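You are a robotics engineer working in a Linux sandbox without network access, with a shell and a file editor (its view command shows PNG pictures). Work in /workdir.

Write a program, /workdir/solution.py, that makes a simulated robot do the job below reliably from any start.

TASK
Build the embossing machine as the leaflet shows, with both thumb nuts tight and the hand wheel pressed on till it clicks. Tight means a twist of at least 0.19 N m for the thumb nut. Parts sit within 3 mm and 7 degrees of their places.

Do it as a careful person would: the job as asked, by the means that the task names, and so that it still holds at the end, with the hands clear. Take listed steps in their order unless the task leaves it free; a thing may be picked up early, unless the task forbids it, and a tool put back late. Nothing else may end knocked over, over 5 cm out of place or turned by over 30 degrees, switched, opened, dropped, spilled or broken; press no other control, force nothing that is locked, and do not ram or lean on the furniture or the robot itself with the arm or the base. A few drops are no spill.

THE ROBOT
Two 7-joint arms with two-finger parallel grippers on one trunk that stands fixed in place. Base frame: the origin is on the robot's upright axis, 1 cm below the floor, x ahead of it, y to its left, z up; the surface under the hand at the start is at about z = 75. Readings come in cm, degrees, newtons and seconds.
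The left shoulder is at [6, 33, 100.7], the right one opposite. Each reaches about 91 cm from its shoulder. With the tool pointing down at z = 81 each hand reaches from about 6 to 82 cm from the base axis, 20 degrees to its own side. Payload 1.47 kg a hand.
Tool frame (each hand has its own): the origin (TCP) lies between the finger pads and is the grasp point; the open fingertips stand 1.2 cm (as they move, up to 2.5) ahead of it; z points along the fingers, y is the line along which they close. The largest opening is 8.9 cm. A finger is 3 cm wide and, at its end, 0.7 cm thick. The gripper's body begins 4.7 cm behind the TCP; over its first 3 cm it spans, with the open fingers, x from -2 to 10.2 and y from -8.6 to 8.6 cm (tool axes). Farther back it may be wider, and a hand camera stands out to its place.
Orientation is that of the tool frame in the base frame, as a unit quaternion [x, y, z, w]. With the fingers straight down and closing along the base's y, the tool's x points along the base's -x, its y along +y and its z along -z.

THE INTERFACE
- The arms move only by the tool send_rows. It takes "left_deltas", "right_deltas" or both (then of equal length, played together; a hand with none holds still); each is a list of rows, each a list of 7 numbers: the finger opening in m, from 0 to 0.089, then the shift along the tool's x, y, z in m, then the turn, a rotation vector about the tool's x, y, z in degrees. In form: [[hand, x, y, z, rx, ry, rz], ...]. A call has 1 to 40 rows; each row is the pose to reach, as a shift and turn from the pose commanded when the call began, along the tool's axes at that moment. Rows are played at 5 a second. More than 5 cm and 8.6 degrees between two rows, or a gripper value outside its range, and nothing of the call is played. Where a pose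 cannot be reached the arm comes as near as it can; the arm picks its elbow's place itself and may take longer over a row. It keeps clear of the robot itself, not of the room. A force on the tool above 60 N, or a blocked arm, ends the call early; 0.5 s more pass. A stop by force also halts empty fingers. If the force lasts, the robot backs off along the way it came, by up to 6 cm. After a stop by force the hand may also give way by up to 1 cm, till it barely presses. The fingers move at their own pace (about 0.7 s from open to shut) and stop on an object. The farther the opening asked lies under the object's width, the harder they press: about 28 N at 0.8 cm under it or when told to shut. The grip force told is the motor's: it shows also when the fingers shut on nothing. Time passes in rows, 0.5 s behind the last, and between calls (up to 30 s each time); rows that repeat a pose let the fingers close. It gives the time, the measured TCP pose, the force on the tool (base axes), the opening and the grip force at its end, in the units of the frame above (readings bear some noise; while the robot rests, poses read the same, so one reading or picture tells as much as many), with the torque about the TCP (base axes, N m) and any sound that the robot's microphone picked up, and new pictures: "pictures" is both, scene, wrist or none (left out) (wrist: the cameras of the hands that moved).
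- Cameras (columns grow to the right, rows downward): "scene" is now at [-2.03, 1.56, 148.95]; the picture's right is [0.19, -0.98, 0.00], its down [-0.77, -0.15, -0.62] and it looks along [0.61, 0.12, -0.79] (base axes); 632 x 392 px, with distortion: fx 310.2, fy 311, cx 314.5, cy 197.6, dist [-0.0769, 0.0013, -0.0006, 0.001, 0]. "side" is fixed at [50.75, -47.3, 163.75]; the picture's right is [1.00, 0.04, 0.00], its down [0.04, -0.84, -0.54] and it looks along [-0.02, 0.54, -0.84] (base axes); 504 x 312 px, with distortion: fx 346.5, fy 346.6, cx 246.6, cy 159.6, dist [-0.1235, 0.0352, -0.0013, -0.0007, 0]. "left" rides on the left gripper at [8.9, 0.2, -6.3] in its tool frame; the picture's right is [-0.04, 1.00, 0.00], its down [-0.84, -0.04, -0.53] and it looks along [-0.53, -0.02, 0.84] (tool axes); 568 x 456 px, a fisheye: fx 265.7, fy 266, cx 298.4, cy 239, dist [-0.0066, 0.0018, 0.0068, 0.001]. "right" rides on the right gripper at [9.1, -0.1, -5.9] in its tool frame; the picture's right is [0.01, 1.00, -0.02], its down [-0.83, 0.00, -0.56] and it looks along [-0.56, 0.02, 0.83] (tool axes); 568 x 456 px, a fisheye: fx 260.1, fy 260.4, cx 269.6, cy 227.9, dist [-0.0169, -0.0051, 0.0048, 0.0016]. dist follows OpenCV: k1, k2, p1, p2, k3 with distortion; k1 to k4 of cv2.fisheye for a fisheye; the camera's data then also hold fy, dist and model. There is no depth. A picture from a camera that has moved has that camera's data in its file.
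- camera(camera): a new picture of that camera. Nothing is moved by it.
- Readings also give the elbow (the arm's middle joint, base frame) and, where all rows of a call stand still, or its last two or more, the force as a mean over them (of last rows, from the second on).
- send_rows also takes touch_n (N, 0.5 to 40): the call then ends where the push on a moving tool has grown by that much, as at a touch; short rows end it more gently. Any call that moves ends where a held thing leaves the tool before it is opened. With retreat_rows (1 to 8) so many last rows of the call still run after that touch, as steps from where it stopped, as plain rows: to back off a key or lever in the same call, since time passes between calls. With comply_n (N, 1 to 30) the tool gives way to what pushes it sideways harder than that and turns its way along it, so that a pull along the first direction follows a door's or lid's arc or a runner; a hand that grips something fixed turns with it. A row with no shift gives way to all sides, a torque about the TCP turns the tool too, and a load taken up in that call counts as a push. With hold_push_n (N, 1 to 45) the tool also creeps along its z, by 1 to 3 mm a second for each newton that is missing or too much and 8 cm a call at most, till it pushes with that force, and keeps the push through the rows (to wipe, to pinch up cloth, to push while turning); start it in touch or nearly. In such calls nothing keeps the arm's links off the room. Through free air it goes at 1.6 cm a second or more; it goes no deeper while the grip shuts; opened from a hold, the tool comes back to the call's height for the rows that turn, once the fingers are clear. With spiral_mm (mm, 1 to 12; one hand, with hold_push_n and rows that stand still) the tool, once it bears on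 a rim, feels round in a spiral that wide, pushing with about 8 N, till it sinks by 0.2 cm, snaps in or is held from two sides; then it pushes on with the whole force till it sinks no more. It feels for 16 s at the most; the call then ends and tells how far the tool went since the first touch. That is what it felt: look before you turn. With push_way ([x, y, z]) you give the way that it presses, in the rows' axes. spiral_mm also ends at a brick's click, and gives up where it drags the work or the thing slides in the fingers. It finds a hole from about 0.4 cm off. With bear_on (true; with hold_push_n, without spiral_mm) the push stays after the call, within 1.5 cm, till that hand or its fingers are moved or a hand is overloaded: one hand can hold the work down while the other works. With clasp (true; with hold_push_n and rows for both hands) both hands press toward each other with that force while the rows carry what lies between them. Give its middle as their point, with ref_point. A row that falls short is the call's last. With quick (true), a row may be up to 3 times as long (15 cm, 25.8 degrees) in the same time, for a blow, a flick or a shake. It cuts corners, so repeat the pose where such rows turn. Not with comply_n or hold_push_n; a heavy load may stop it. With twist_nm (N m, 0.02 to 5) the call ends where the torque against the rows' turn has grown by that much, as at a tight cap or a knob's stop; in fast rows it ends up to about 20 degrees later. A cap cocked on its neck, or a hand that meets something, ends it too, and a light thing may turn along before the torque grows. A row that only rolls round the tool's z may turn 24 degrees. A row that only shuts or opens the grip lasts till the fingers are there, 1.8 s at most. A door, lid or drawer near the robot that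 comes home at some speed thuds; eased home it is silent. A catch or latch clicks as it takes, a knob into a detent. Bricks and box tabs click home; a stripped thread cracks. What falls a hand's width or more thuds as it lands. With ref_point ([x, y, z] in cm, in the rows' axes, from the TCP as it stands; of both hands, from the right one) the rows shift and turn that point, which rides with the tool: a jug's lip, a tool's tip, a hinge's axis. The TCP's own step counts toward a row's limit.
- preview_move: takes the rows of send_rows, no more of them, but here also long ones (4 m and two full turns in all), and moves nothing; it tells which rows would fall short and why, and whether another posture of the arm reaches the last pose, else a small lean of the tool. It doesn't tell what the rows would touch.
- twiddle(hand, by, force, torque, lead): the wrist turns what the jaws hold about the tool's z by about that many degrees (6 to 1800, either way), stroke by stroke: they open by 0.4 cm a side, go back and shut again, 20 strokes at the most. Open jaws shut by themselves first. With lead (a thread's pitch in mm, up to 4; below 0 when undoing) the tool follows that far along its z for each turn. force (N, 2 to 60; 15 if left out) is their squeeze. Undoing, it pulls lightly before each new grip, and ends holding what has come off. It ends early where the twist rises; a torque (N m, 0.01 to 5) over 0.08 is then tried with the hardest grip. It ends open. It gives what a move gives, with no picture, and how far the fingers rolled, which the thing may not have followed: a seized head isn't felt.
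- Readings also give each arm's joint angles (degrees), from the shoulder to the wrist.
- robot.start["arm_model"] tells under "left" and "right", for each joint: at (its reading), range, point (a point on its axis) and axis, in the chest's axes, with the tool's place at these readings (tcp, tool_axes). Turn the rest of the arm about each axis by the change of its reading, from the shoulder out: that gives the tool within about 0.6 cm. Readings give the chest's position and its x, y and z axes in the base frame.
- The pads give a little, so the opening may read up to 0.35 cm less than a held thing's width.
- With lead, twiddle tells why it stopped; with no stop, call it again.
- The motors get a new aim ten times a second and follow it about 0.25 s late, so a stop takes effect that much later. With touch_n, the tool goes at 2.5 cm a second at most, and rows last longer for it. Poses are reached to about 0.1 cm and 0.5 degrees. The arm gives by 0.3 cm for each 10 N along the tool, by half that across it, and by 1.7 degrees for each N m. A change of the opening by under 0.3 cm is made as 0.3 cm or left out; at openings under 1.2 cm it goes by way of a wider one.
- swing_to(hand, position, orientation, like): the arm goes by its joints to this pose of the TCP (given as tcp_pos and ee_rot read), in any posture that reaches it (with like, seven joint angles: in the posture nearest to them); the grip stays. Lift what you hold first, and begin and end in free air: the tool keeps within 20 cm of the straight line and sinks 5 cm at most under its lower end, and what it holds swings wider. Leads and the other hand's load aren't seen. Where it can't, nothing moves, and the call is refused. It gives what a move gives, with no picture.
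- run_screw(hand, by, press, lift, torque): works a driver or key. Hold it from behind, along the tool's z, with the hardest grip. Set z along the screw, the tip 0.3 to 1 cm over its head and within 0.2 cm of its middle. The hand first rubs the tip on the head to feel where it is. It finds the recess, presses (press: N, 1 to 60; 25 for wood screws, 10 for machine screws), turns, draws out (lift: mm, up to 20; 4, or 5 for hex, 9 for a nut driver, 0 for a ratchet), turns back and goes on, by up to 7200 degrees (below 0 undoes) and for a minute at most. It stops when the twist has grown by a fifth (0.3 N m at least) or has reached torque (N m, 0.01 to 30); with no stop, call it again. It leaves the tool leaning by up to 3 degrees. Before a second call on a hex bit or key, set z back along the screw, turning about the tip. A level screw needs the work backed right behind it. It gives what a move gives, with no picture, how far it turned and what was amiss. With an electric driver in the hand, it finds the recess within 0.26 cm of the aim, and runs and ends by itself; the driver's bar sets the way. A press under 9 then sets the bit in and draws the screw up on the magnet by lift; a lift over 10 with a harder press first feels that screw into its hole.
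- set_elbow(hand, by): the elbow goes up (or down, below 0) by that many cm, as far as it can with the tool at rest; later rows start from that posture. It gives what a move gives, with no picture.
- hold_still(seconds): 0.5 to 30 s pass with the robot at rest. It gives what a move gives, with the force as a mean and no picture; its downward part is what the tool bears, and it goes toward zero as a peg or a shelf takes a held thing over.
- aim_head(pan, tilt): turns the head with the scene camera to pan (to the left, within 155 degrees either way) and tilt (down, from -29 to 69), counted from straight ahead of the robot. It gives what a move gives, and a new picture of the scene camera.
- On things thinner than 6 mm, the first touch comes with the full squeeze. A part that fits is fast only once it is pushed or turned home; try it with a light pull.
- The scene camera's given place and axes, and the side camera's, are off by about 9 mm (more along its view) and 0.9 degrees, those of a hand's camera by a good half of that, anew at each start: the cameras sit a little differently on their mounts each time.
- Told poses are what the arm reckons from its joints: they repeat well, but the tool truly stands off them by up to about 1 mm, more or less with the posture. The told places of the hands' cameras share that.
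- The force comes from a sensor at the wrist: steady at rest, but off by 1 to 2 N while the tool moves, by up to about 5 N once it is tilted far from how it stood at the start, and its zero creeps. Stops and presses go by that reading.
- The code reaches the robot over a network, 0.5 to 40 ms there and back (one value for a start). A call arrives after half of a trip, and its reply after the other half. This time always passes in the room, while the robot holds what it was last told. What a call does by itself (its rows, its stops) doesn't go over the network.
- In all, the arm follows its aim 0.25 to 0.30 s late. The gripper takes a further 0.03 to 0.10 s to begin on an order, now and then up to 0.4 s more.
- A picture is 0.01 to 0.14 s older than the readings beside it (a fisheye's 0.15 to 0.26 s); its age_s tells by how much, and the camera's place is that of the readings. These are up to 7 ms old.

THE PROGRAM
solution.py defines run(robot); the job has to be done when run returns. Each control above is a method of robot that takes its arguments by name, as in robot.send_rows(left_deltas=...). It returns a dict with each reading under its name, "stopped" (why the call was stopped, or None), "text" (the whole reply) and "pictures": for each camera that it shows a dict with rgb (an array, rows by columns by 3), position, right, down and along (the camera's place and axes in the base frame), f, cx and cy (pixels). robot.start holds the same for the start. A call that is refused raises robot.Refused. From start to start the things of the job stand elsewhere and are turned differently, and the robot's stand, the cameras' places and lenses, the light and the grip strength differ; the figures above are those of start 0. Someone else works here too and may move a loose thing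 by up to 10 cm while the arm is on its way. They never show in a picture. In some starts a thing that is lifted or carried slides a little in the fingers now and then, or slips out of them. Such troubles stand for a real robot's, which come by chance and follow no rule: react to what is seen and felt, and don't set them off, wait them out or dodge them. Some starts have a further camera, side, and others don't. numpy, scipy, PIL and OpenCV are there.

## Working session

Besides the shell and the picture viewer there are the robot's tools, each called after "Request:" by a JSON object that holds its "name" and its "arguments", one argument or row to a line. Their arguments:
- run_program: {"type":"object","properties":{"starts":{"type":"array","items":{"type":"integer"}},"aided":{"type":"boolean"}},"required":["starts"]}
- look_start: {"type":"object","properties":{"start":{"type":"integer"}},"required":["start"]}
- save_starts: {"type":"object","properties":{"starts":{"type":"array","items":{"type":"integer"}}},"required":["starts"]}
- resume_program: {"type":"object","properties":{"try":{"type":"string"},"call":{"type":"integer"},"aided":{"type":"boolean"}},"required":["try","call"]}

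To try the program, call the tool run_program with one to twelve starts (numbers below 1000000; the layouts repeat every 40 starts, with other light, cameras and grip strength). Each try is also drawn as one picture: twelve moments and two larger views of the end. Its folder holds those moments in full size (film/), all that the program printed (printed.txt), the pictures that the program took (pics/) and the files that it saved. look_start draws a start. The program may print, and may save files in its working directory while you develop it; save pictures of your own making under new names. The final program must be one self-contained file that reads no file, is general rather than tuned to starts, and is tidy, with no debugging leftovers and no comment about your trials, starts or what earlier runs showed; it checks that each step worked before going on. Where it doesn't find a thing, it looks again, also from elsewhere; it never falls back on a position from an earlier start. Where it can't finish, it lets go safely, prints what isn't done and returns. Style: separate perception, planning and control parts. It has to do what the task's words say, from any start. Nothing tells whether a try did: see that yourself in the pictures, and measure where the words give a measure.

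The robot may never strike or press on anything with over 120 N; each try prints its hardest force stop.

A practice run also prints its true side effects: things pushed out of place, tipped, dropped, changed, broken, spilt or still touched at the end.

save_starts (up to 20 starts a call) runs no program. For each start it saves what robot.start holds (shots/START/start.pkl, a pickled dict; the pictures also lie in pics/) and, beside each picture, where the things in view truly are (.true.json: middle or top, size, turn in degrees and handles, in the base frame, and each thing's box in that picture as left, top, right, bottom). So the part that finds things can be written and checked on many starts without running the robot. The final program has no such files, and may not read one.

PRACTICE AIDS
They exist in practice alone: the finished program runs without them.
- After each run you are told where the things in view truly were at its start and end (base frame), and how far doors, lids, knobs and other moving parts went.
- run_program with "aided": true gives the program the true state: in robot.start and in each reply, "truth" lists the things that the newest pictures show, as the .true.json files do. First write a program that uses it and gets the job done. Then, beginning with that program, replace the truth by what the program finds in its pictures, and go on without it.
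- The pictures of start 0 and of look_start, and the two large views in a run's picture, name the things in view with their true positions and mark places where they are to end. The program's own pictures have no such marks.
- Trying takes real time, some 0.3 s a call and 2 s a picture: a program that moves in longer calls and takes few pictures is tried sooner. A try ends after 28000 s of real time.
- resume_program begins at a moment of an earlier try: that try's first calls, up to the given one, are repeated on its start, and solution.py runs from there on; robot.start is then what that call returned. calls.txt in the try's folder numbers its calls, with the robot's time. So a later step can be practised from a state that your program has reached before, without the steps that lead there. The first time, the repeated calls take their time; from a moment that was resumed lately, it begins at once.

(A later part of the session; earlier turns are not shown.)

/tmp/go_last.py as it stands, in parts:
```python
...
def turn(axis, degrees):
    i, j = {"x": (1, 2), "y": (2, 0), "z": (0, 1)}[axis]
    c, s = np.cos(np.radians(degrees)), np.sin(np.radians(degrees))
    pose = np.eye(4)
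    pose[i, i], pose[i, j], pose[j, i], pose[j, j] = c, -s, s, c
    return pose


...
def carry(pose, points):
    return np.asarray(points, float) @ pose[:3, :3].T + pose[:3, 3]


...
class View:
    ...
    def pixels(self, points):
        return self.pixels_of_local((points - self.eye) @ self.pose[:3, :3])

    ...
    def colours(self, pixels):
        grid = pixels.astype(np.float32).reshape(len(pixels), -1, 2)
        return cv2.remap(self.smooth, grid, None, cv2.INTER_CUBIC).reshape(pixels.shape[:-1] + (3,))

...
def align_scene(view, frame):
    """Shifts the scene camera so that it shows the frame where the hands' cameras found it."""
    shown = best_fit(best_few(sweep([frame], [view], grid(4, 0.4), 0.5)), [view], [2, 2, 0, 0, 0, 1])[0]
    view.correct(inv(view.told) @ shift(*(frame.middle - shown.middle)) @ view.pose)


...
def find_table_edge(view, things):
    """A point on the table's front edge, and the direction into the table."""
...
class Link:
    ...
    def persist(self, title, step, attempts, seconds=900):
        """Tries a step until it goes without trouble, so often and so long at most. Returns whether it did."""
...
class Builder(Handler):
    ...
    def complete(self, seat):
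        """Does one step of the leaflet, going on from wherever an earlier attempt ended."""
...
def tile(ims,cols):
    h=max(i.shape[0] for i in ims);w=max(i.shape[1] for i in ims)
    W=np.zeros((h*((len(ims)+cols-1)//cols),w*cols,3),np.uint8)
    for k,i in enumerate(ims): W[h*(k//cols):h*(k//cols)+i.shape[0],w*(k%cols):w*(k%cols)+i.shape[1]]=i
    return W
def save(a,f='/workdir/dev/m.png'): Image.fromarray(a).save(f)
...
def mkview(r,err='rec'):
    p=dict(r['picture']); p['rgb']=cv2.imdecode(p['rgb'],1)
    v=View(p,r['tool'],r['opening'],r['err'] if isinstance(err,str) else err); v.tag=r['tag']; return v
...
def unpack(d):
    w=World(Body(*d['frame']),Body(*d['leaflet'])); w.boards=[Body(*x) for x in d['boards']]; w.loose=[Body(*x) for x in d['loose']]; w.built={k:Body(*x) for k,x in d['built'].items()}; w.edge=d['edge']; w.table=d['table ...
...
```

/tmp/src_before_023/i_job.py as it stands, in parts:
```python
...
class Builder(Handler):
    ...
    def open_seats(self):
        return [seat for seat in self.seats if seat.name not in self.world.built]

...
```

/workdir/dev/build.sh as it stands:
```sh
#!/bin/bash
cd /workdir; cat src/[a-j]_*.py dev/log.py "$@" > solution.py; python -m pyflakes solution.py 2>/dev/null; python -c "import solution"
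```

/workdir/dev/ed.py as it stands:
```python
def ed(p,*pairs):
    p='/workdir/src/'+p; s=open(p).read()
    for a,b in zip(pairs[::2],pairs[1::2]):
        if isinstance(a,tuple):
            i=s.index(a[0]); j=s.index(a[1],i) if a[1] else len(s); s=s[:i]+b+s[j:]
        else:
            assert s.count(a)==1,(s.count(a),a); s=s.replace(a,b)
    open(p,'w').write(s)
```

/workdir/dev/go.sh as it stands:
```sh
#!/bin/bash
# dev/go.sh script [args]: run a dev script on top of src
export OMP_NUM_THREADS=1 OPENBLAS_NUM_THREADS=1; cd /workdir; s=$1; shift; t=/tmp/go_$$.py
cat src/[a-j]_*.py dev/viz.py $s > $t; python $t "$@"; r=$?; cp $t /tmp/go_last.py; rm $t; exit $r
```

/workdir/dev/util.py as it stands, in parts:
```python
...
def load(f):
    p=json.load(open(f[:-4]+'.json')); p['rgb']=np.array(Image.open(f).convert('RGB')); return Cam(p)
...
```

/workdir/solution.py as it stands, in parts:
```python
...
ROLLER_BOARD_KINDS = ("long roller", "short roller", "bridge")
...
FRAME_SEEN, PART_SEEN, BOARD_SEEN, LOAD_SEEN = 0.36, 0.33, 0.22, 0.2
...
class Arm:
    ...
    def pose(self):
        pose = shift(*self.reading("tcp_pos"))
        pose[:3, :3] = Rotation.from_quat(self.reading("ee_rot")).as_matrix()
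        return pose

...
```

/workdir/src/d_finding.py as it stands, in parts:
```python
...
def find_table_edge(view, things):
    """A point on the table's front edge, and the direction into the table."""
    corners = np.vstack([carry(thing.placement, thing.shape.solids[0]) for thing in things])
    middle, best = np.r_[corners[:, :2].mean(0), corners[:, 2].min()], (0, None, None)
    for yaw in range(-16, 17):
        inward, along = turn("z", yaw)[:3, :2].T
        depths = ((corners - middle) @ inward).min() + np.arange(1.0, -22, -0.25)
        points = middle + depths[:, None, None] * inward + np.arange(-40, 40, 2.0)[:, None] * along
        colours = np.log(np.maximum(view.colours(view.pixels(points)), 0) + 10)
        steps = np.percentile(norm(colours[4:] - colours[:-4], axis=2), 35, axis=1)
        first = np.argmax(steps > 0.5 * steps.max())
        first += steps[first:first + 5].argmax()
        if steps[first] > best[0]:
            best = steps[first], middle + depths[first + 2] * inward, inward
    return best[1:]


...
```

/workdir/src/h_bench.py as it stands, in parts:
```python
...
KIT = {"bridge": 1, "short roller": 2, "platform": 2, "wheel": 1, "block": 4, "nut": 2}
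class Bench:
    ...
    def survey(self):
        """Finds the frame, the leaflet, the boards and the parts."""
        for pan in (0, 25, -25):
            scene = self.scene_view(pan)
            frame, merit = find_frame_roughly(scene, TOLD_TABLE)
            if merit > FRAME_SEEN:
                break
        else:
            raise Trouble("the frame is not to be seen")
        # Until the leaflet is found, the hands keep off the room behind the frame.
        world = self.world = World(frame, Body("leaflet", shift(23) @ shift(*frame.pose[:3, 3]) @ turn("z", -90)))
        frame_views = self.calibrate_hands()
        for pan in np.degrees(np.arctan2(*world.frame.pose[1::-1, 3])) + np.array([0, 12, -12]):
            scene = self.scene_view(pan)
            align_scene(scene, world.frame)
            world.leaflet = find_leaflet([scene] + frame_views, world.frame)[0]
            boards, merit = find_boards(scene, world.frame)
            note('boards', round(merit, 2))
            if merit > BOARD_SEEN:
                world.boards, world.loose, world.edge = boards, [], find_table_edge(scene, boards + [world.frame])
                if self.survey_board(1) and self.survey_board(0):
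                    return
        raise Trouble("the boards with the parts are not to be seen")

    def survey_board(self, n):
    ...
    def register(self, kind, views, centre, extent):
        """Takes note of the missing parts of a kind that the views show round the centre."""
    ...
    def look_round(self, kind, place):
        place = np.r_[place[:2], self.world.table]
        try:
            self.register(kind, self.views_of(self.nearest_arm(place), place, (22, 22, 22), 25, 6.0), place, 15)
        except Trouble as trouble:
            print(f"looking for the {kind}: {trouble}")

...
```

View /workdir/dev/m.png

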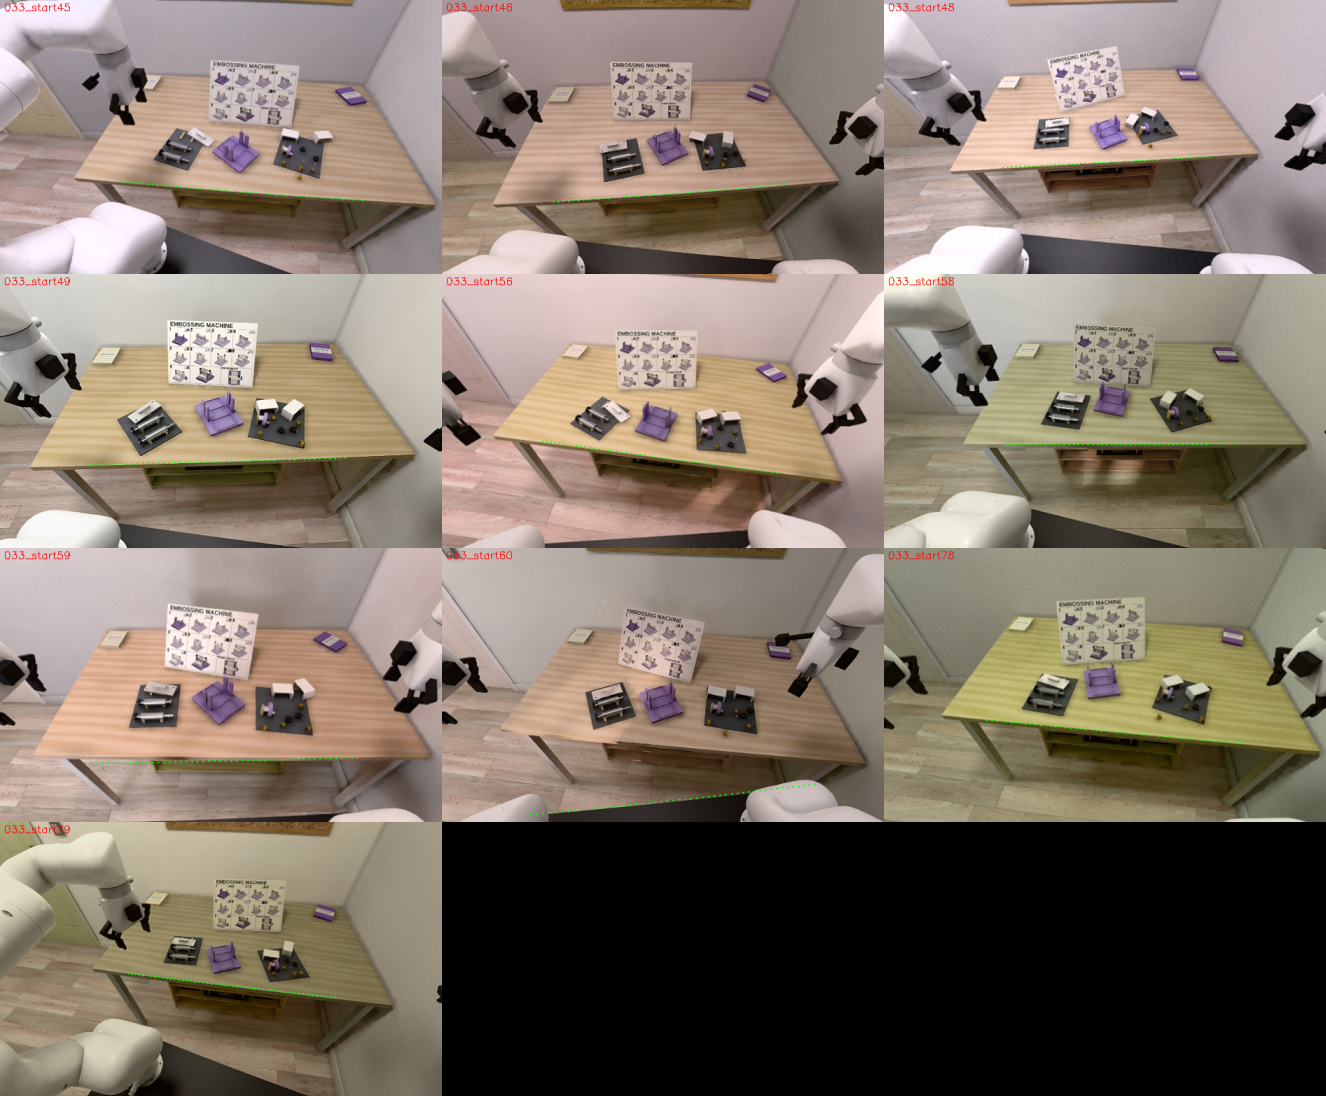

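```bash
cd /workdir && cat > dev/edge2.py <<'EOF'
import os
if not os.path.exists('/tmp/edge.pkl'):
    out={}
    for f in sorted(glob.glob('/tmp/surv/*.pkl')):
        D=pickle.load(open(f,'rb')); st=D['state']; out[f[10:-4]]=(st['world'] if 'world' in st else st,[r for r in D['R'] if r['tool'] is None][-1])
    pickle.dump(out,open('/tmp/edge.pkl','wb'))
ims=[]
for k,(st,sc) in pickle.load(open('/tmp/edge.pkl','rb')).items():
    w=unpack(st); v=mkview(sc); align_scene(v,w.frame); things=w.boards+[w.frame]
    p,n=find_table_edge(v,things); t=np.array([-n[1],n[0],0])
    corners=np.vstack([carry(x.placement,x.shape.solids[0]) for x in things])
    gap=((corners-p)@n).min()
    print(k,'yaw',round(np.degrees(np.arctan2(n[1],n[0])),1),'dist',round(float(p@n),1),'gap',round(gap,1),'old',round(float(w.edge[0]@w.edge[1]),1),'leaflet',round(float((w.leaflet.middle-p)@n),1))
    P=p+np.arange(12,-8,-.25)[:,None,None]*n+np.arange(40,-40,-.25)[:,None]*t
    im=np.ascontiguousarray(np.clip(v.colours(v.pixels(P)),0,255).astype(np.uint8)); im[48,::8]=(0,255,0)
    cv2.putText(im,k,(2,10),0,0.35,(255,0,0),1); ims.append(im)
save(tile(ims,4))
EOF
dev/go.sh dev/edge2.py
```

```text
025_start1 yaw 8.0 dist 53.3 gap 7.5 old 53.4 leaflet 50.5
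025_start14 yaw 14.0 dist 47.4 gap 6.7 old 47.2 leaflet 48.5
025_start15 yaw -13.0 dist 54.4 gap 6.7 old 54.3 leaflet 49.9
025_start26 yaw -14.0 dist 55.7 gap 7.5 old 55.7 leaflet 46.0
026_start12 yaw 12.0 dist 44.0 gap 6.5 old 43.8 leaflet 52.0
026_start13 yaw -8.0 dist 44.1 gap 6.8 old 44.1 leaflet 51.4
026_start14 yaw 14.0 dist 47.4 gap 6.7 old 47.2 leaflet 48.4
026_start17 yaw -14.0 dist 46.9 gap 9.0 old 47.0 leaflet 49.0
026_start21 yaw -4.0 dist 45.4 gap 7.0 old 45.4 leaflet 53.3
026_start22 yaw 1.0 dist 45.7 gap 8.3 old 45.7 leaflet 48.8
026_start23 yaw -7.0 dist 52.1 gap 6.2 old 52.2 leaflet 43.8
026_start3 yaw 1.0 dist 46.8 gap 6.5 old 47.0 leaflet 50.2
026_start4 yaw -6.0 dist 37.2 gap 6.7 old 37.3 leaflet 47.7
026_start7 yaw 1.0 dist 38.8 gap 5.3 old 38.9 leaflet 51.0
027_start0 yaw 5.0 dist 34.3 gap 6.8 old 34.1 leaflet 52.4
027_start2 yaw -12.0 dist 38.1 gap 8.5 old 37.9 leaflet 46.7
027_start22 yaw 1.0 dist 45.8 gap 8.2 old 45.8 leaflet 48.9
027_start24 yaw -10.0 dist 44.5 gap 5.2 old 44.4 leaflet 46.8
027_start25 yaw 4.0 dist 52.6 gap 2.7 old 52.6 leaflet 51.9
027_start27 yaw -8.0 dist 40.9 gap 5.7 old 41.0 leaflet 47.6
027_start28 yaw -1.0 dist 46.0 gap 9.8 old 46.0 leaflet 49.5
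027_start29 yaw 6.0 dist 42.9 gap 6.7 old 43.0 leaflet 48.6
027_start30 yaw -10.0 dist 36.4 gap 6.3 old 36.4 leaflet 46.8
027_start7 yaw 1.0 dist 38.8 gap 5.2 old 38.9 leaflet 51.0
032_start0 yaw 5.0 dist 34.0 gap 7.0 old 34.1 leaflet 52.7
032_start22 yaw 1.0 dist 45.8 gap 8.2 old 45.7 leaflet 48.7
032_start31 yaw -14.0 dist 43.1 gap 8.3 old 43.1 leaflet 50.7
032_start32 yaw 2.0 dist 39.8 gap 6.5 old 39.6 leaflet 50.6
032_start33 yaw -11.0 dist 40.2 gap 6.0 old 39.4 leaflet 45.6
032_start34 yaw -4.0 dist 49.2 gap 6.7 old 49.3 leaflet 49.9
032_start35 yaw 10.0 dist 46.6 gap 5.7 old 46.8 leaflet 51.6
032_start36 yaw 5.0 dist 47.1 gap 5.8 old 47.0 leaflet 51.6
032_start37 yaw -1.0 dist 45.2 gap 4.5 old 45.2 leaflet 51.7
032_start7 yaw 1.0 dist 38.8 gap 5.2 old 38.9 leaflet 51.0
033_start45 yaw 14.0 dist 38.9 gap 8.0 old 39.0 leaflet 45.8
033_start46 yaw 10.0 dist 36.4 gap 7.5 old 36.5 leaflet 52.4
033_start48 yaw 8.0 dist 49.4 gap 7.5 old 49.4 leaflet 51.2
033_start49 yaw 9.0 dist 41.1 gap 4.3 old 41.2 leaflet 51.3
033_start56 yaw -13.0 dist 45.3 gap 3.7 old 45.4 leaflet 49.7
033_start58 yaw 13.0 dist 48.9 gap 5.8 old 48.9 leaflet 45.4
033_start59 yaw -1.0 dist 34.6 gap 9.5 old 34.4 leaflet 51.7
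033_start60 yaw -13.0 dist 37.4 gap 3.0 old 16.7 leaflet 48.0
033_start78 yaw -7.0 dist 49.4 gap 5.0 old 49.3 leaflet 47.8
033_start79 yaw 12.0 dist 51.7 gap 4.3 old 51.9 leaflet 49.5
```

View /workdir/dev/m.png

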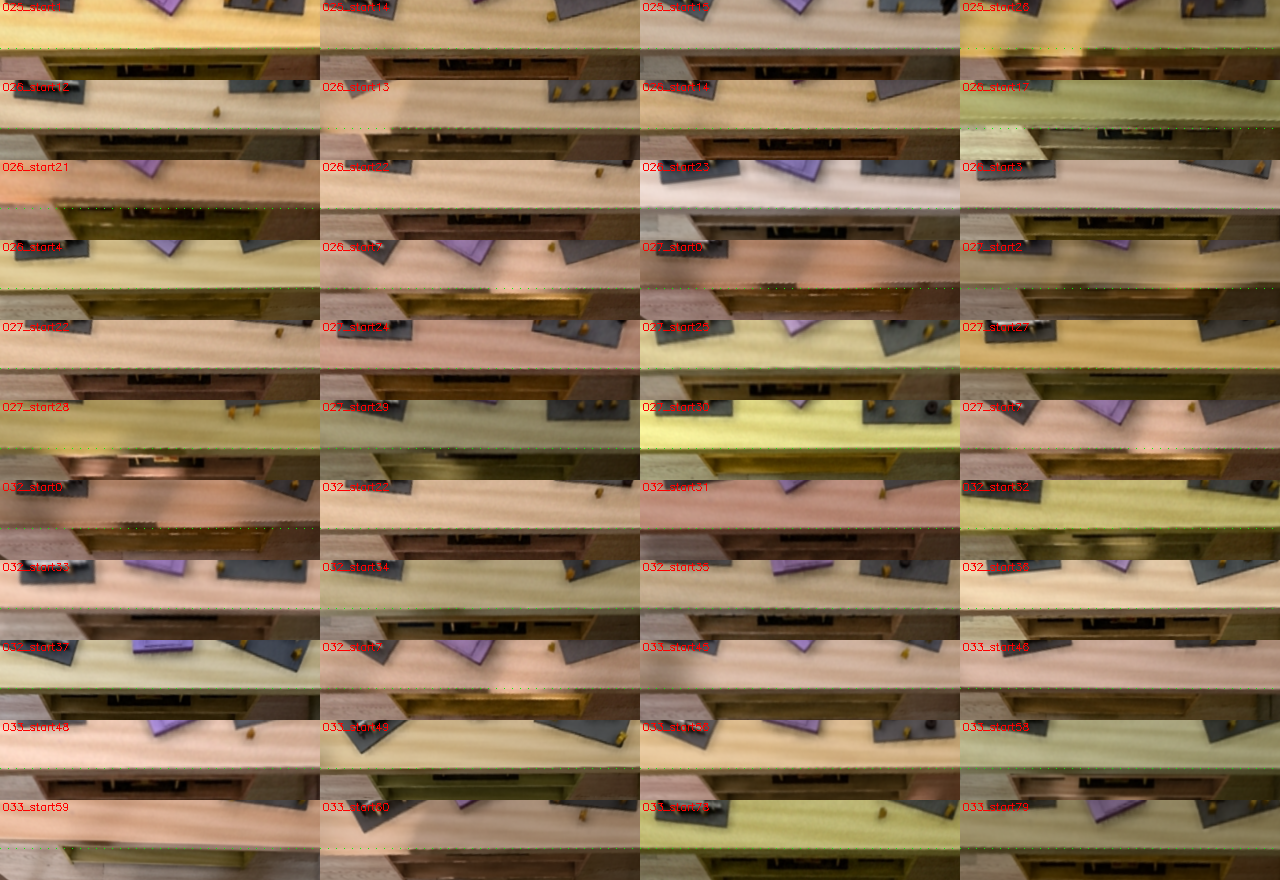

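```bash
cd /workdir && sed -i 's/np.arange(1.0, -22, -0.25)/np.arange(1.0, -13, -0.25)/' src/d_finding.py && dev/go.sh dev/edge2.py | awk '{d=$5-$9; if (d>0.5||d<-0.5) print}' ; cat src/i_job.py
```

```text
032_start33 yaw -11.0 dist 40.2 gap 6.0 old 39.4 leaflet 45.6
033_start60 yaw -13.0 dist 37.4 gap 3.0 old 16.7 leaflet 48.0
# =====================================================================================================
# Control: taking parts and putting them down
# =====================================================================================================

TOUCH, PUSH, PULL = 4.0, 6.0, 12.0


class Handler:
    """Takes loose parts, puts them down, and slides the frame."""

    def __init__(self, bench):
        self.bench, self.world = bench, bench.world
        self.planner = Planner(self.world, {side: arm.reach for side, arm in bench.arms.items()})
        self.taken_from = None

    def sight_frame(self, views):
        """Fits the frame to the views anew. Returns whether they show it near its known place."""
        frame, support = refit_frame(self.world, views, self.world.frame.pose)
        note('frame', round(support, 2), to_step(inv(self.world.frame.pose) @ frame.pose), off_truth(frame))
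        if support > FRAME_SEEN:
            self.world.frame = frame
        return support > FRAME_SEEN

    def find_frame(self, arm):
        world = self.world
        frame, support = find_moved_frame(world, self.bench.views_of(arm, world.frame.middle, (24, 24), 25, 14.0))
        note('frame wide', round(support, 2), to_step(inv(world.frame.pose) @ frame.pose), off_truth(frame))
        if support < 0.8 * FRAME_SEEN:
            raise Trouble("the frame is not to be seen")
        world.frame = frame

    def sight(self, arm, part, views):
        """The part as the views show it. One that is no longer there is looked for later."""
        world = self.world
        if part is world.frame:
            if not self.sight_frame(views):
                self.find_frame(arm)
            if gap(part.pose, world.frame.pose)[0] > 1:
                raise Trouble("the frame has been moved")
            return world.frame
        world.loose.remove(part)
        seen, merit = refit_part(part, views, world)
        latest = best_fit([seen], views[-1:], LEVEL, (2,), world.things())[1]
        note('sight', part.kind, round(merit, 2), round(latest, 2), to_step(inv(part.pose) @ seen.pose), off_truth(seen))
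        if merit < 0.8 * PART_SEEN or latest < 0.3 * PART_SEEN:
            self.bench.lose(part.kind, part.middle)
            raise Trouble(f"the {part.kind} is not where it was")
        world.loose.append(seen)
        return seen

    def inspect(self, arm, part):
        """The part seen from close by, and the views of it."""
        views = self.bench.views_of(arm, part.middle, [14 + part.radius] * 2, 25)
        return self.sight(arm, part, views), views

    def close_on(self, arm, part, plan, views):
        """Brings the open fingers round the part and shuts them. Returns the part as last seen."""
        tool = part.pose @ plan.grasp.hold
        arm.grip = plan.opening
        self.bench.go(arm, [backed_off(tool, part), tool])
        part = self.sight(arm, part, views + [arm.look()])
        tool = part.pose @ plan.grasp.hold
        if gap(arm.pose, backed_off(tool, part))[0] > 2:
            self.bench.go(arm, [backed_off(tool, part), tool])
        idle = arm.force
        for pace in (0.4, 0.15):
            if not arm.follow([backed_off(tool, part), tool @ shift(z=-0.3)], pace=pace, touch_n=TOUCH, rest=2)["stopped"]:
                arm.move(tool, pace=0.15, touch_n=TOUCH, rest=2)
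            if gap(arm.pose, tool)[0] < 0.3 or norm(arm.force - idle) > TOUCH / 2:
                break
        self.world.failed_grips.append(tool)
        if gap(arm.pose, tool)[0] > 0.3:
            arm.move(backed_off(arm.pose, part), pace=1.0)
            raise Trouble(f"the fingers met something on their way to the {part.kind}")
        if not arm.shut_on(plan.grasp.width):
            self.let_go(arm, part, plan.opening)
            raise Trouble(f"the fingers missed the {part.kind}")
        self.world.failed_grips.pop()
        return part

    def pick(self, part, plan, views):
        arm = self.bench.arms[plan.side]
        part = self.close_on(arm, part, plan, views)
        self.world.loose.remove(part)
        self.taken_from = part.middle
        arm.load = part.at(inv(plan.grasp.carried))
        arm.load_width = arm.opening - SPAN_PER_DEGREE * gap(plan.grasp.hold, plan.grasp.carried)[1]
        way = [pose @ inv(part.pose) @ arm.pose for pose in way_out(part)]
        start, stopped = arm.pose, arm.follow(way, pace=0.5, touch_n=PULL, rest=1)["stopped"]
        self.check_hold(arm)
        if stopped:
            arm.move(start, pace=0.3, touch_n=PULL, rest=1)
            self.world.loose.append(arm.held)
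            self.let_go(arm, part, plan.opening)
            raise Trouble(f"the {part.kind} is caught")
        return arm

    def holds(self, arm):
        """Whether the hand still has a load. One that it has lost is looked for later."""
        if arm.load and arm.opening < arm.load_width - 0.4:
            self.bench.lose(arm.load.kind, arm.pose[:3, 3], self.taken_from)
            arm.load = None
        return arm.load is not None

    def check_hold(self, arm):
        if not self.holds(arm):
            raise Trouble("the part slipped out of the fingers")

    def sight_load(self, arm):
        """Sees how the part sits in the fingers. Returns the view, and whether it shows the part."""
        self.check_hold(arm)
        view = arm.look()
        load, support = refit_load(arm.load, [view], self.world.things())
        note('load', round(support, 2), to_step(inv(arm.load.pose) @ load.pose), off_truth(load.at(arm.pose @ load.pose)))
        if support > LOAD_SEEN:
            arm.load = load
            view.riders[-1] = arm.held
        return view, support > LOAD_SEEN

    def let_go(self, arm, part, opening=None):
        arm.set_grip(opening or arm.opening + 0.8)
        arm.load = None
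        arm.move(backed_off(arm.pose, part), pace=0.7, rest=1)

    def put_down(self, arm, goal):
        tool = goal @ inv(arm.load.pose)
        self.bench.go(arm, [shift(z=2.0) @ tool, tool])
        self.sight_load(arm)
        if gap(tool, goal @ inv(arm.load.pose))[1] < 15:
            tool = goal @ inv(arm.load.pose)
        arm.follow([shift(z=1.0) @ tool, shift(z=-0.8) @ tool], pace=0.15, touch_n=TOUCH)
        part = laid_flat(arm.held, arm.load.at(goal).probes[:, 2].min())
        self.world.loose.append(part)
        self.let_go(arm, part)

    def free_hands(self):
        """Puts down what the hands still hold: on a free spot, or else on what is right below."""
        for arm in self.bench.arms.values():
            if self.holds(arm):
                goal = self.planner.aside(arm.side, arm.held, inv(arm.load.pose), arm.load_width)
                if goal is not None:
                    self.put_down(arm, goal)
                else:
                    arm.move(shift(z=self.world.table - arm.pose[2, 3]) @ arm.pose, pace=0.3, touch_n=TOUCH)
                    self.world.loose.append(arm.held)
                    self.let_go(arm, arm.held)

    def fetch(self, seat):
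        """Takes a part for the seat in a grasp in which it can go in. Returns the arm, and the part's place."""
        bench, planner = self.bench, self.planner
        for _ in range(5):
            bench.search(seat.kind)
            part, plan = planner.next_part(seat)
            part, views = self.inspect(bench.arms[plan.side] if plan else bench.nearest_arm(part.middle), part)
            if plan := planner.to_seat(part, seat):
                return self.pick(part, plan, views), seat.poses[plan.goal]
            move = None
            if planner.can_take(part):
                move = planner.to_better_place(part, seat)
            elif other := planner.in_the_way(part):
                shunned, (part, views) = part.middle, self.inspect(bench.nearest_arm(other.middle), other)
                move = planner.to_spots(part, planner.free_spots(part, shunned))
            if not move:
                break
            self.put_down(self.pick(part, move[0], views), move[1])
        raise Trouble(f"there is no way to take the {seat.name} to its place")

    def slide_frame(self, goal):
        world, plan = self.world, self.planner.frame_slide(goal)
        if plan:
            arm = self.bench.arms[plan.side]
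            frame = self.close_on(arm, world.frame, plan, [])
            hold = inv(frame.pose) @ arm.pose
            relief = shift(z=0.1 * (norm(hold[:2, 3]) < 3))
            arm.follow([relief @ between(frame.pose, goal, share) @ hold for share in np.linspace(0, 1, 11)] + [goal @ hold],
                       pace=0.6, spin=2.5, rest=2)
            reached = arm.pose @ inv(hold)
            world.frame = frame.at(shift(*reached[:2, 3], world.table) @ turn("z", heading(reached)))
            self.let_go(arm, frame, plan.opening)
            if not self.sight_frame(self.bench.views_of(arm, world.frame.middle, [20], 30)):
                self.find_frame(arm)


# =====================================================================================================
# Control: fitting the parts
# =====================================================================================================

# Twists of a nut, in N m: when it meets the bridge, when it is safely over the 0.19 asked for, and the one aimed at.
SNUG, TIGHT, WELL_TIGHT = 0.12, 0.23, 0.32
HOLD_DOWN, HARDEST_PRESS = (9.0, 12.0, 15.0), 50.0
LIKELY, SURELY = 0.25, 0.4
IN_SEAT, ON_STUD = 0.45, 1.2


def nudges(kind):
    """The shifts and the turn by which a part is tried aside, the likeliest first. A platform's place is least sure."""
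    steps = grid(0.48, 0.12, (0, -1.5, 1.5))[::-1]
    weights = (1.0, 0.55, 0.09) if kind == "platform" else (1.0, 1.05, 1.0)
    return steps[np.argsort(norm(steps * weights, axis=1), kind="stable")[:21]]


class Builder(Handler):
    """Fits the parts, one after the other."""

    def __init__(self, bench):
        super().__init__(bench)
        self.open_seats = leaflet_seats(self.world.scale)
        self.tried_place, self.felt, self.cramped = None, False, False

    def station_frame(self, seat):
        """Slides the frame to where the arms reach the seat; up to the last nut one place serves for all."""
        count = max(1, sum(other.kind not in ("platform", "wheel") for other in self.open_seats))
        due, later = self.open_seats[:count], self.open_seats[count:]
        if seat.kind in ("long roller", "wheel") or self.planner.station_cost(self.world.frame.pose[None], [seat])[0] > 2.0:
            goal = self.planner.station(due, later)
            if goal is not None:
                self.slide_frame(goal)

    def tool_for(self, arm, place, offset=(0, 0, 0)):
        """The tool's pose that brings its load to a place in the frame."""
        return self.world.frame.pose @ shift(*offset) @ place @ inv(arm.load.pose)

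    def shortfall(self, arm, place):
        """Where the held part is against its place, in the frame's axes."""
        return (inv(self.world.frame.pose) @ arm.held.pose)[:3, 3] - place[:3, 3]

    def line_up(self, arm, seat, place):
        """Carries the part to the start of its way in, and corrects its pose by the hand's camera."""
        views, known, searched = [], self.world.frame, False
        for looks in range(8):
            hover, home = self.tool_for(arm, place, seat.way[0]), self.tool_for(arm, place)
            if self.planner.room(home, arm.load_width, self.world.things()) < -0.1:
                raise Trouble("the part has shifted too far in the fingers")
            distance, angle = gap(arm.pose, hover)
            if distance > 7 or angle > 25 or not looks:
                self.bench.go(arm, [shift(z=2.5 if arm.reach.slack(shift(z=2.5) @ hover) > 1 else 0.5) @ hover, hover, home])
            else:
                arm.move(hover, pace=1.0, rest=2)
                if distance < 0.1 + 0.03 * looks and angle < 1.2 + 0.2 * looks:
                    return
            view, load_seen = self.sight_load(arm)
            if looks and not load_seen:
                raise Trouble("the part is not seen in the fingers")
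            # A platform hides most of the frame, so what was seen of it before counts as well.
            views = (views[-1:] if seat.kind == "platform" else []) + [view]
            if not self.sight_frame(views) and not searched:
                views, searched = [], True
                self.find_frame(arm)
            if seat.kind == "platform" and np.less(gap(known.pose, self.world.frame.pose), (0.4, 2.5)).all():
                self.world.frame = known.at(between(known.pose, self.world.frame.pose, 0.5))
        raise Trouble("the part can't be lined up")

    def lower(self, arm, seat, place):
        """Lowers the part until it bears; where it catches on the way, tries again a little aside."""
        way = np.vstack([seat.way, (0, 0, -0.5)])
        height, leeway = way[0, 2], self.world.scale * (1.0 if seat.kind == "nut" else 0.33)
        for x, y, yaw in nudges(seat.kind):
            if x or y or yaw:
                arm.move(shift(z=0.4) @ arm.pose, pace=0.3, rest=1)
                height = self.shortfall(arm, place)[2]
            here = [np.interp(-height, -way[:, 2], column) for column in way.T]
            offsets = np.vstack([here, way[way[:, 2] < height]]) + (x, y, 0)
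            start, *onward = (self.tool_for(arm, place @ turn("z", yaw), offset) for offset in offsets)
            arm.move(start, pace=0.2, rest=2)
            arm.follow(onward, pace=0.18, touch_n=PUSH, rest=1)
            note('lower', f'({x:g}, {y:g}' + (f', {yaw:g})' if yaw else ')'), self.shortfall(arm, place))
            self.check_hold(arm)
            if self.shortfall(arm, place)[2] < leeway:
                return True
        self.withdraw(arm, seat, place)
        return False

    def withdraw(self, arm, seat, place):
        """Draws a part that did not go in straight back."""
        outward = np.eye(3)[seat.way[0].argmax()]
        distance = (seat.way[0] - self.shortfall(arm, place)) @ outward
        if arm.move(shift(*self.world.frame.pose[:3, :3] @ outward * distance) @ arm.pose, pace=0.4, touch_n=PULL, rest=1)["stopped"]:
            self.check_hold(arm)
            self.let_go(arm, arm.held)
            raise Trouble(f"the {seat.name} does not come out again")

    # ----- the thumb nuts

    def past_handle(self, arm):
        """How far, within half a turn, the fingers at the nut have rolled past the bridge's handle."""
        x, y = self.world.frame.pose[:2, :2] @ (STUD - HANDLE)
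        return (np.degrees(np.arctan2(y, x)) - heading(arm.pose) - 90) % 180

    def grip_nut(self, arm, flats, latest):
        """Winds the wrist back above the nut and grips two flats, with the fingers at most so far past the handle.

        Returns what the twist read before the fingers shut.
        """
        nut = self.world.fitted[-1]
        width, yaw = NUT_WIDTH * nut.scale, heading(arm.pose) + wrap(flats - heading(arm.pose), NUT_FLAT)
        above = shift(*nut.pose[:3, 3]) @ shift(z=1.02 + finger_tip(width) + 1.7) @ turn("z", yaw + 180) @ TOOL_DOWN
        arm.grip = width + 0.7
        arm.move(above, pace=0.9, rest=1)
        backs = arm.roll_left(-1) // NUT_FLAT * NUT_FLAT - NUT_FLAT * np.arange(4)
        back = next(back for back in backs if 42 <= (self.past_handle(arm) - back) % 180 <= latest)
        arm.roll(-back, 22)
        above, idle = above @ turn("z", -back), arm.twist
        arm.follow([above, shift(z=-1.7) @ above], pace=0.4, touch_n=TOUCH, rest=2)
        idle = (idle + arm.twist) / 2
        if above[2, 3] - arm.pose[2, 3] < 1.4 or not arm.shut_on(width):
            raise Trouble("the fingers missed the nut")
        return idle

    @staticmethod
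    def leave_nut(arm):
        arm.set_grip(arm.opening + 0.35)
        arm.move(shift(z=1.7) @ arm.pose, pace=0.9, rest=1)

    def follow_frame(self, arm):
        """Sees from above the nut whether the frame has turned along with it."""
        if not self.sight_frame(views := [arm.look()]):
            frame, support = find_moved_frame(self.world, views)
            if support > FRAME_SEEN:
                self.world.frame = frame

    def run_down(self, arm, flats):
        """Turns the nut stroke by stroke until a light twist stops the wrist."""
        for _ in range(70 if self.cramped else 25):
            self.grip_nut(arm, flats, 88 if self.cramped else 138)
            start, past = arm.pose, self.past_handle(arm)
            ends = [end for end in range(135, 450, NUT_FLAT) if end % 180 and end - past < arm.roll_left(1)]
            reply = arm.roll(ends[0 if self.cramped else -1] - past, 18, hold_push_n=3.0, twist_nm=SNUG)
            stopped = "torque" in (reply["stopped"] or "") and start[2, 3] - arm.pose[2, 3] < 0.6
            note('stroke', round(past), round(self.past_handle(arm)), to_step(inv(start) @ arm.pose)[:3], arm.joints[[2, 6]], arm.opening, arm.force, stopped)
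            self.leave_nut(arm)
            if stopped:
                return
        raise Trouble("the nut does not come down")

    def twist_on(self, arm, push):
        """Turns the nut on in small steps while the twist grows, pressing down so that the frame does not turn along.

        Returns the greatest twist that two steps in a row have shown.
        """
        idle = self.grip_nut(arm, heading(arm.pose), 88)
        height, twists, held = arm.pose[2, 3], [0.0], [0.0]
        while self.past_handle(arm) < 132 and max(held) < WELL_TIGHT and (max(held) < SNUG or len(held) - np.argmax(held) < 6):
            arm.roll(2.5, 2.5, wait=0 if twists[1:] else 4, hold_push_n=push)
            if height - arm.pose[2, 3] > 0.6:
                break
            twists.append(arm.twist - idle)
            held.append(np.mean(twists[-2:]))
        note('twist', push, round(idle, 2), np.array(twists[1:]), round(self.past_handle(arm)), round(height - arm.pose[2, 3], 2), arm.opening)
        self.leave_nut(arm)
        self.follow_frame(arm)
        return max(held)

    def turn_down(self, arm):
        """Runs the nut down and tightens it.

        If it then proves loose, the fingers had met the bridge's handle, and from then on they keep beside it.
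        """
        flats = heading(self.world.fitted[-1].pose)
        for _ in range(3):
            self.run_down(arm, flats)
            self.follow_frame(arm)
            twist = 0.0
            for push, enough in zip(HOLD_DOWN, np.linspace(WELL_TIGHT, TIGHT, len(HOLD_DOWN))):
                twist = max(twist, self.twist_on(arm, push))
                if twist >= enough:
                    print(f"The nut is tightened to {twist:.2f} N m.")
                    return
                if twist < SNUG:
                    self.cramped = True
                    break
            flats = heading(arm.pose)
        raise Trouble("the nut does not tighten")

    def fasten(self, seat):
        """Screws down the nut that sits on its stud."""
        world, nut = self.world, self.world.fitted[-1]
        tools = [shift(z=5.5) @ nut.pose @ turn("z", yaw) @ TOOL_DOWN for yaw in range(0, 360, NUT_FLAT)]

        def effort(arm, tool):
            return arm.reach.posture([tool, shift(z=-2.0) @ tool])[1] + np.dot(gap(arm.pose, tool), (0.05, 0.01))

        arm, tool = min(itertools.product(self.bench.arms.values(), tools), key=lambda pair: effort(*pair))
        arm.grip = opening = NUT_WIDTH * nut.scale + 0.7
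        self.bench.go(arm, [tool, shift(z=-2.0) @ tool])
        try:
            self.turn_down(arm)
        finally:
            arm.set_grip(opening)
            arm.move(shift(z=tool[2, 3] + 1.0 - arm.pose[2, 3]) @ arm.pose, pace=0.7, rest=1)
        self.tried_place = shift(*seat.poses[0][:3, 3]) @ turn("z", heading(arm.pose) - heading(world.frame.pose))

    # ----- the hand wheel

    def slide_on(self, arm, seat, place):
        """Slides the wheel onto its shaft as far as its catch."""
        for y, z, _ in nudges(seat.kind):
            depth = min(self.shortfall(arm, place)[0] + 0.4, seat.way[0, 0])
            arm.move(self.tool_for(arm, place, (depth, y, z)), pace=0.2, rest=2)
            arm.move(self.tool_for(arm, place, (-0.6, y, z)), pace=0.1, touch_n=PUSH, rest=1)
            note('slide on', f'({y:g}, {z:g})', self.shortfall(arm, place))
            self.check_hold(arm)
            if self.shortfall(arm, place)[0] < 0.8:
                return True
        return False

    def squeeze(self, arm, brace):
        """Presses both hands toward each other along the shaft until the wheel clicks, and eases off again."""
        def step(distance):
            link.call("send_rows", **{
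                f"{hand.side}_deltas": hand.rows([shift(*sense * share * distance * along) @ hand.pose for share in (0.5, 1, 1, 1)])
                for hand, sense in ((arm, -1), (brace, 1))})

        link, along, steps = self.bench.link, self.world.frame.pose[:3, 0], 0
        idle = arm.force @ along
        while not link.clicked and steps < 25 and arm.force @ along - idle < HARDEST_PRESS:
            step(0.1)
            steps += 1
            note('squeeze', arm.force @ self.world.frame.pose[:3, :3], carry(inv(self.world.frame.pose), [arm.held.pose[:3, 3], brace.pose[:3, 3]]).ravel(), link.reply.get("heard"))
        for _ in range(steps):
            if arm.force @ along - idle > 2.0:
                step(-0.1)
        return link.clicked

    def press_on(self, arm, seat, place):
        """Presses the wheel onto the lower roller's shaft, while the other hand backs the shaft's far end."""
        bench, brace, scale = self.bench, self.bench.other(arm), self.world.scale
        clear, close = (self.world.frame.pose @ bracing(scale, distance) for distance in (1.5, 0.15))
        brace.grip = SHUT
        bench.parked.discard(brace)
        bench.travel(brace, [clear, close])
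        brace.move(close, pace=0.15, touch_n=3.0, rest=1)
        bench.link.clicked = False
        clicked = self.slide_on(arm, seat, place) and self.squeeze(arm, brace)
        brace.move(clear @ inv(close) @ brace.pose, pace=0.5)
        if not clicked:
            self.withdraw(arm, seat, place)
        return clicked

    # ----- one step of the leaflet

    def insert(self, arm, seat, place):
        if seat.kind == "wheel":
            return self.press_on(arm, seat, place)
        return self.lower(arm, seat, place)

    def fit(self, seat):
        """Brings a part into its seat and lets go of it."""
        self.station_frame(seat)
        arm, place = self.fetch(seat)
        self.tried_place, self.felt = place, False
        for _ in range(2):
            self.line_up(arm, seat, place)
            checkpoint(self, seat.name + ' hover', arm.side, place)
            if self.insert(arm, seat, place):
                self.felt = True
                self.let_go(arm, arm.held)
                return
        raise Trouble(f"the {seat.name} does not go in")

    def sits(self, seat, leeway):
        """Looks whether a part sits in the seat, and takes note of it. One that was felt to go in may show less clearly."""
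        bench, world = self.bench, self.world
        world.built.pop(seat.name, None)
        part = Body(seat.kind, self.tried_place, world.scale)
        target, way_in = carry(world.frame.pose, part.middle), np.diag(seat.way[0])[seat.way[0].argmax()]
        arm = min(bench.arms.values(), key=lambda hand: norm(hand.pose[:3, 3] - target))
        views = [arm.look()] if self.felt and norm(arm.pose[:3, 3] - target) < 10 else []
        for thorough in ((False, True) if views else (True,)):
            if thorough:
                views += bench.views_of(arm, target, [14 + part.radius] * 2, 30)
            if not self.sight_frame(views) and thorough:
                self.find_frame(arm)
            due = part.at(world.frame.pose @ part.pose)
            seen, merit = find_seated(due, world.frame.pose[:3, :3] @ way_in, views, [world.frame] + world.fitted)
            note('sits', round(merit, 2), (seen.middle - due.middle) @ world.frame.pose[:3, :3], to_step(inv(due.pose) @ seen.pose)[3:], off_truth(due))
            if merit > (LIKELY if self.felt else SURELY):
                world.loose = [other for other in world.loose if not overlap(seen, other)]
                if norm(seen.middle - due.middle) < leeway and tilt(inv(due.pose) @ seen.pose) < (8 if part.radius < 3 else 5):
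                    world.built[seat.name] = part
                    return True
                if thorough:
                    world.loose.append(seen)
        if self.felt:
            bench.lose(seat.kind, target)
        return False

    def complete(self, seat):
        """Does one step of the leaflet, going on from wherever an earlier attempt ended."""
        checkpoint(self, seat.name)
        self.free_hands()
        leeway = ON_STUD if seat.kind == "nut" else IN_SEAT
        unpressed = seat.kind == "wheel" and not self.felt
        if self.tried_place is None or not self.sits(seat, 0.0 if unpressed else leeway):
            self.fit(seat)
            if not self.sits(seat, leeway):
                raise Trouble("the part is not seen in its seat")
        if seat.kind == "nut":
            self.fasten(seat)
            if not self.sits(seat, IN_SEAT):
                raise Trouble("the nut is not seen down on the bridge")

    def draw_back(self):
        """Slides the machine away from the table's edge, if it stands too near it."""
        goal = self.planner.station([], [])
        if goal is not None:
            self.slide_frame(goal)

    def build(self):
        persist = self.bench.link.persist
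        while self.open_seats and persist(self.open_seats[0].name, lambda: self.complete(self.open_seats[0]), 12):
            self.open_seats, self.tried_place = self.open_seats[1:], None
        persist("letting go", self.free_hands, 3)
        checkpoint(self, 'built')
        persist("drawing the machine back", self.draw_back, 2)


def run(robot):
    bench, undone = Bench(robot), leaflet_seats(1.0)
    if bench.link.persist("looking at the table", bench.survey, 3):
        builder = Builder(bench)
        builder.build()
        undone = builder.open_seats
    for arm in bench.arms.values():
        bench.link.persist("clearing the hands", lambda: bench.park(arm), 3)
    print("Not done: " + ", ".join(seat.name for seat in undone) if undone else "The machine is built.")
```

```bash
cd /workdir && PYTHONPATH=dev python - <<'EOF'
from ed import ed
ed('h_bench.py','''        if merit > BOARD_SEEN:
            for kind in KIT:
                if (kind in ROLLER_BOARD_KINDS) == (board.kind == "roller board"):
                    self.register(kind, views, board.pose[:3, 3], 9 if kind == "short roller" else 20)
        return merit > BOARD_SEEN
''','''        if merit <= BOARD_SEEN:
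            return False
        kinds = [kind for kind in KIT if (kind in ROLLER_BOARD_KINDS) == (board.kind == "roller board")]
        for kind in kinds:
            self.register(kind, views, board.pose[:3, 3], 9 if kind == "short roller" else 20)
        for kind in filter(self.missing, kinds):
            self.look_round(kind, board.middle)
        return True
''')
EOF
cat dev/resume.sh /tmp/one.py /tmp/rest.py; dev/resume.sh 033_start60 234 /tmp/one.py; grep -n "edge" solution.py | tail -5
```

```text
#!/bin/bash
# dev/resume.sh run call script : build a solution.py that restores the state and runs script's go(builder, *extra)
cd /workdir; python - "$1" "$2" > /tmp/restore.py <<'P'
import sys,base64,zlib
d=base64.b64encode(zlib.compress(open(f'runs/{sys.argv[1]}/state_{sys.argv[2]}.pkl','rb').read()))
print(f'''
def run(robot):
    import base64, zlib
    d = _pk.loads(zlib.decompress(base64.b64decode({d!r}))); _N[0] = {sys.argv[2]} + 1
    robot.start.update(robot.hold_still(seconds=0.5)); robot.start['arm_model'] = d['model']
    bench = Bench(robot); w = bench.world = World(Body(*d['frame']), Body(*d['leaflet']))
    w.boards = [Body(*x) for x in d['boards']]; w.loose = [Body(*x) for x in d['loose']]; w.built = {{k: Body(*x) for k, x in d['built'].items()}}; w.edge = d['edge']; w.table = d['table']
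    for s, a in d['arms'].items():
        bench.arms[s].__dict__.update(a); bench.arms[s].load = a['load'] and Body(*a['load'])
    bench.parked = {{bench.arms[s] for s in d['parked']}}
    B = Builder(bench); B.taken_from = w.frame.middle; B.open_seats = [s for s in B.open_seats if s.name not in w.built or s.name == d['name']]
    go(B, *d['extra'])
''')
P
dev/build.sh /tmp/restore.py $3
def go(B, *extra):
    print(B.bench.link.persist(B.open_seats[0].name, lambda: B.complete(B.open_seats[0]), 6))
def go(B, *extra):
    B.build()
    print('open', [s.name for s in B.open_seats])
1726:                world.boards, world.loose, world.edge = boards, [], find_table_edge(scene, boards + [world.frame])
1813:                   if world.inside_edge(place) > -4 and norm((place - self.nearest_arm(place).reach.shoulder)[:2]) < 80]
2323:        """Slides the machine away from the table's edge, if it stands too near it."""
2387:    return dict(frame=b(w.frame), leaflet=b(w.leaflet), boards=[b(x) for x in w.boards], loose=[b(x) for x in w.loose], built={k: b(x) for k, x in w.built.items()}, edge=w.edge, table=w.table,
2404:    w.boards = [Body(*x) for x in d['boards']]; w.loose = [Body(*x) for x in d['loose']]; w.built = {k: Body(*x) for k, x in d['built'].items()}; w.edge = d['edge']; w.table = d['table']
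```

```bash
cd /workdir && cat > /tmp/one60.py <<'EOF'
def go(B, *extra):
    n = turn('z', -13)[:3, 0]; B.world.edge = (37.4 * n + (0, 0, B.world.table), n)
    print(B.bench.link.persist(B.open_seats[0].name, lambda: B.complete(B.open_seats[0]), 8))
EOF
dev/resume.sh 033_start60 234 /tmp/one60.py
```

```text
(no output)
```

Request:
{"name": "resume_program", "arguments": {
  "try": "033_start60",
  "call": 234,
  "aided": true
}}

```text
start 60: the program ran to its end; ended at 684 s after 58 calls; force stops 0; side effects: none; picture: runs/036_start60/film.png
truly, at the start (base frame, cm): long roller middle [53.2, 14.3, 77.2], turned -163.0 degrees; short roller middle [59.5, 17.0, 77.2], turned -163.0 degrees; top bridge middle [66.5, 18.4, 77.2], turned 107.0 degrees; bearing block middle [45.1, -25.8, 76.1], turned 79.0 degrees; bearing block middle [39.5, -31.4, 75.4], turned 64.0 degrees; bearing block middle [49.3, -39.1, 76.1], turned 71.0 degrees; bearing block middle [41.2, -41.8, 76.1], turned -97.0 degrees; feed platform middle [59.7, -33.1, 77.1], turned 67.0 degrees; feed platform middle [58.5, -46.1, 77.1], turned -113.0 degrees; thumb nut middle [49.6, -46.1, 75.8], turned 166.0 degrees; thumb nut middle [47.0, -41.9, 75.8], turned 65.0 degrees; hand wheel middle [50.5, -31.3, 78.4], turned 73.0 degrees; embosser frame middle [58.2, -6.6, 80.6], turned -73.0 degrees; roller board middle [60.4, 17.1, 75.6], turned -73.0 degrees; fittings board middle [52.3, -37.9, 77.1], turned -107.0 degrees
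truly, at the end (base frame, cm): long roller middle [58.4, -7.3, 79.2], turned -163.0 degrees; short roller middle [58.2, -6.5, 82.3], turned -163.0 degrees; top bridge middle [58.0, 37.5, 75.7], turned 0.0 degrees; bearing block middle [56.7, -1.7, 80.7], turned 105.0 degrees; bearing block middle [59.7, -11.9, 80.7], turned -72.0 degrees; bearing block middle [59.8, -11.9, 83.8], turned -73.0 degrees; bearing block middle [56.7, -1.6, 83.8], turned 106.0 degrees; feed platform middle [59.7, -33.1, 77.1], turned 67.0 degrees; feed platform middle [58.5, -46.1, 77.1], turned -113.0 degrees; thumb nut middle [49.6, -46.1, 75.8], turned 166.0 degrees; thumb nut middle [47.0, -41.9, 75.8], turned 65.0 degrees; hand wheel middle [50.5, -31.3, 78.4], turned 73.0 degrees; roller board middle [60.4, 17.1, 75.6], turned -73.0 degrees; fittings board middle [52.3, -37.9, 77.1], turned -107.0 degrees
top bridge: there is no way to take the top bridge to its place
top bridge: there is no way to take the top bridge to its place
top bridge: there is no way to take the top bridge to its place
top bridge: there is no way to take the top bridge to its place
top bridge: there is no way to take the top bridge to its place
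top bridge: there is no way to take the top bridge to its place
top bridge: there is no way to take the top bridge to its place
top bridge: there is no way to take the top bridge to its place
False
```

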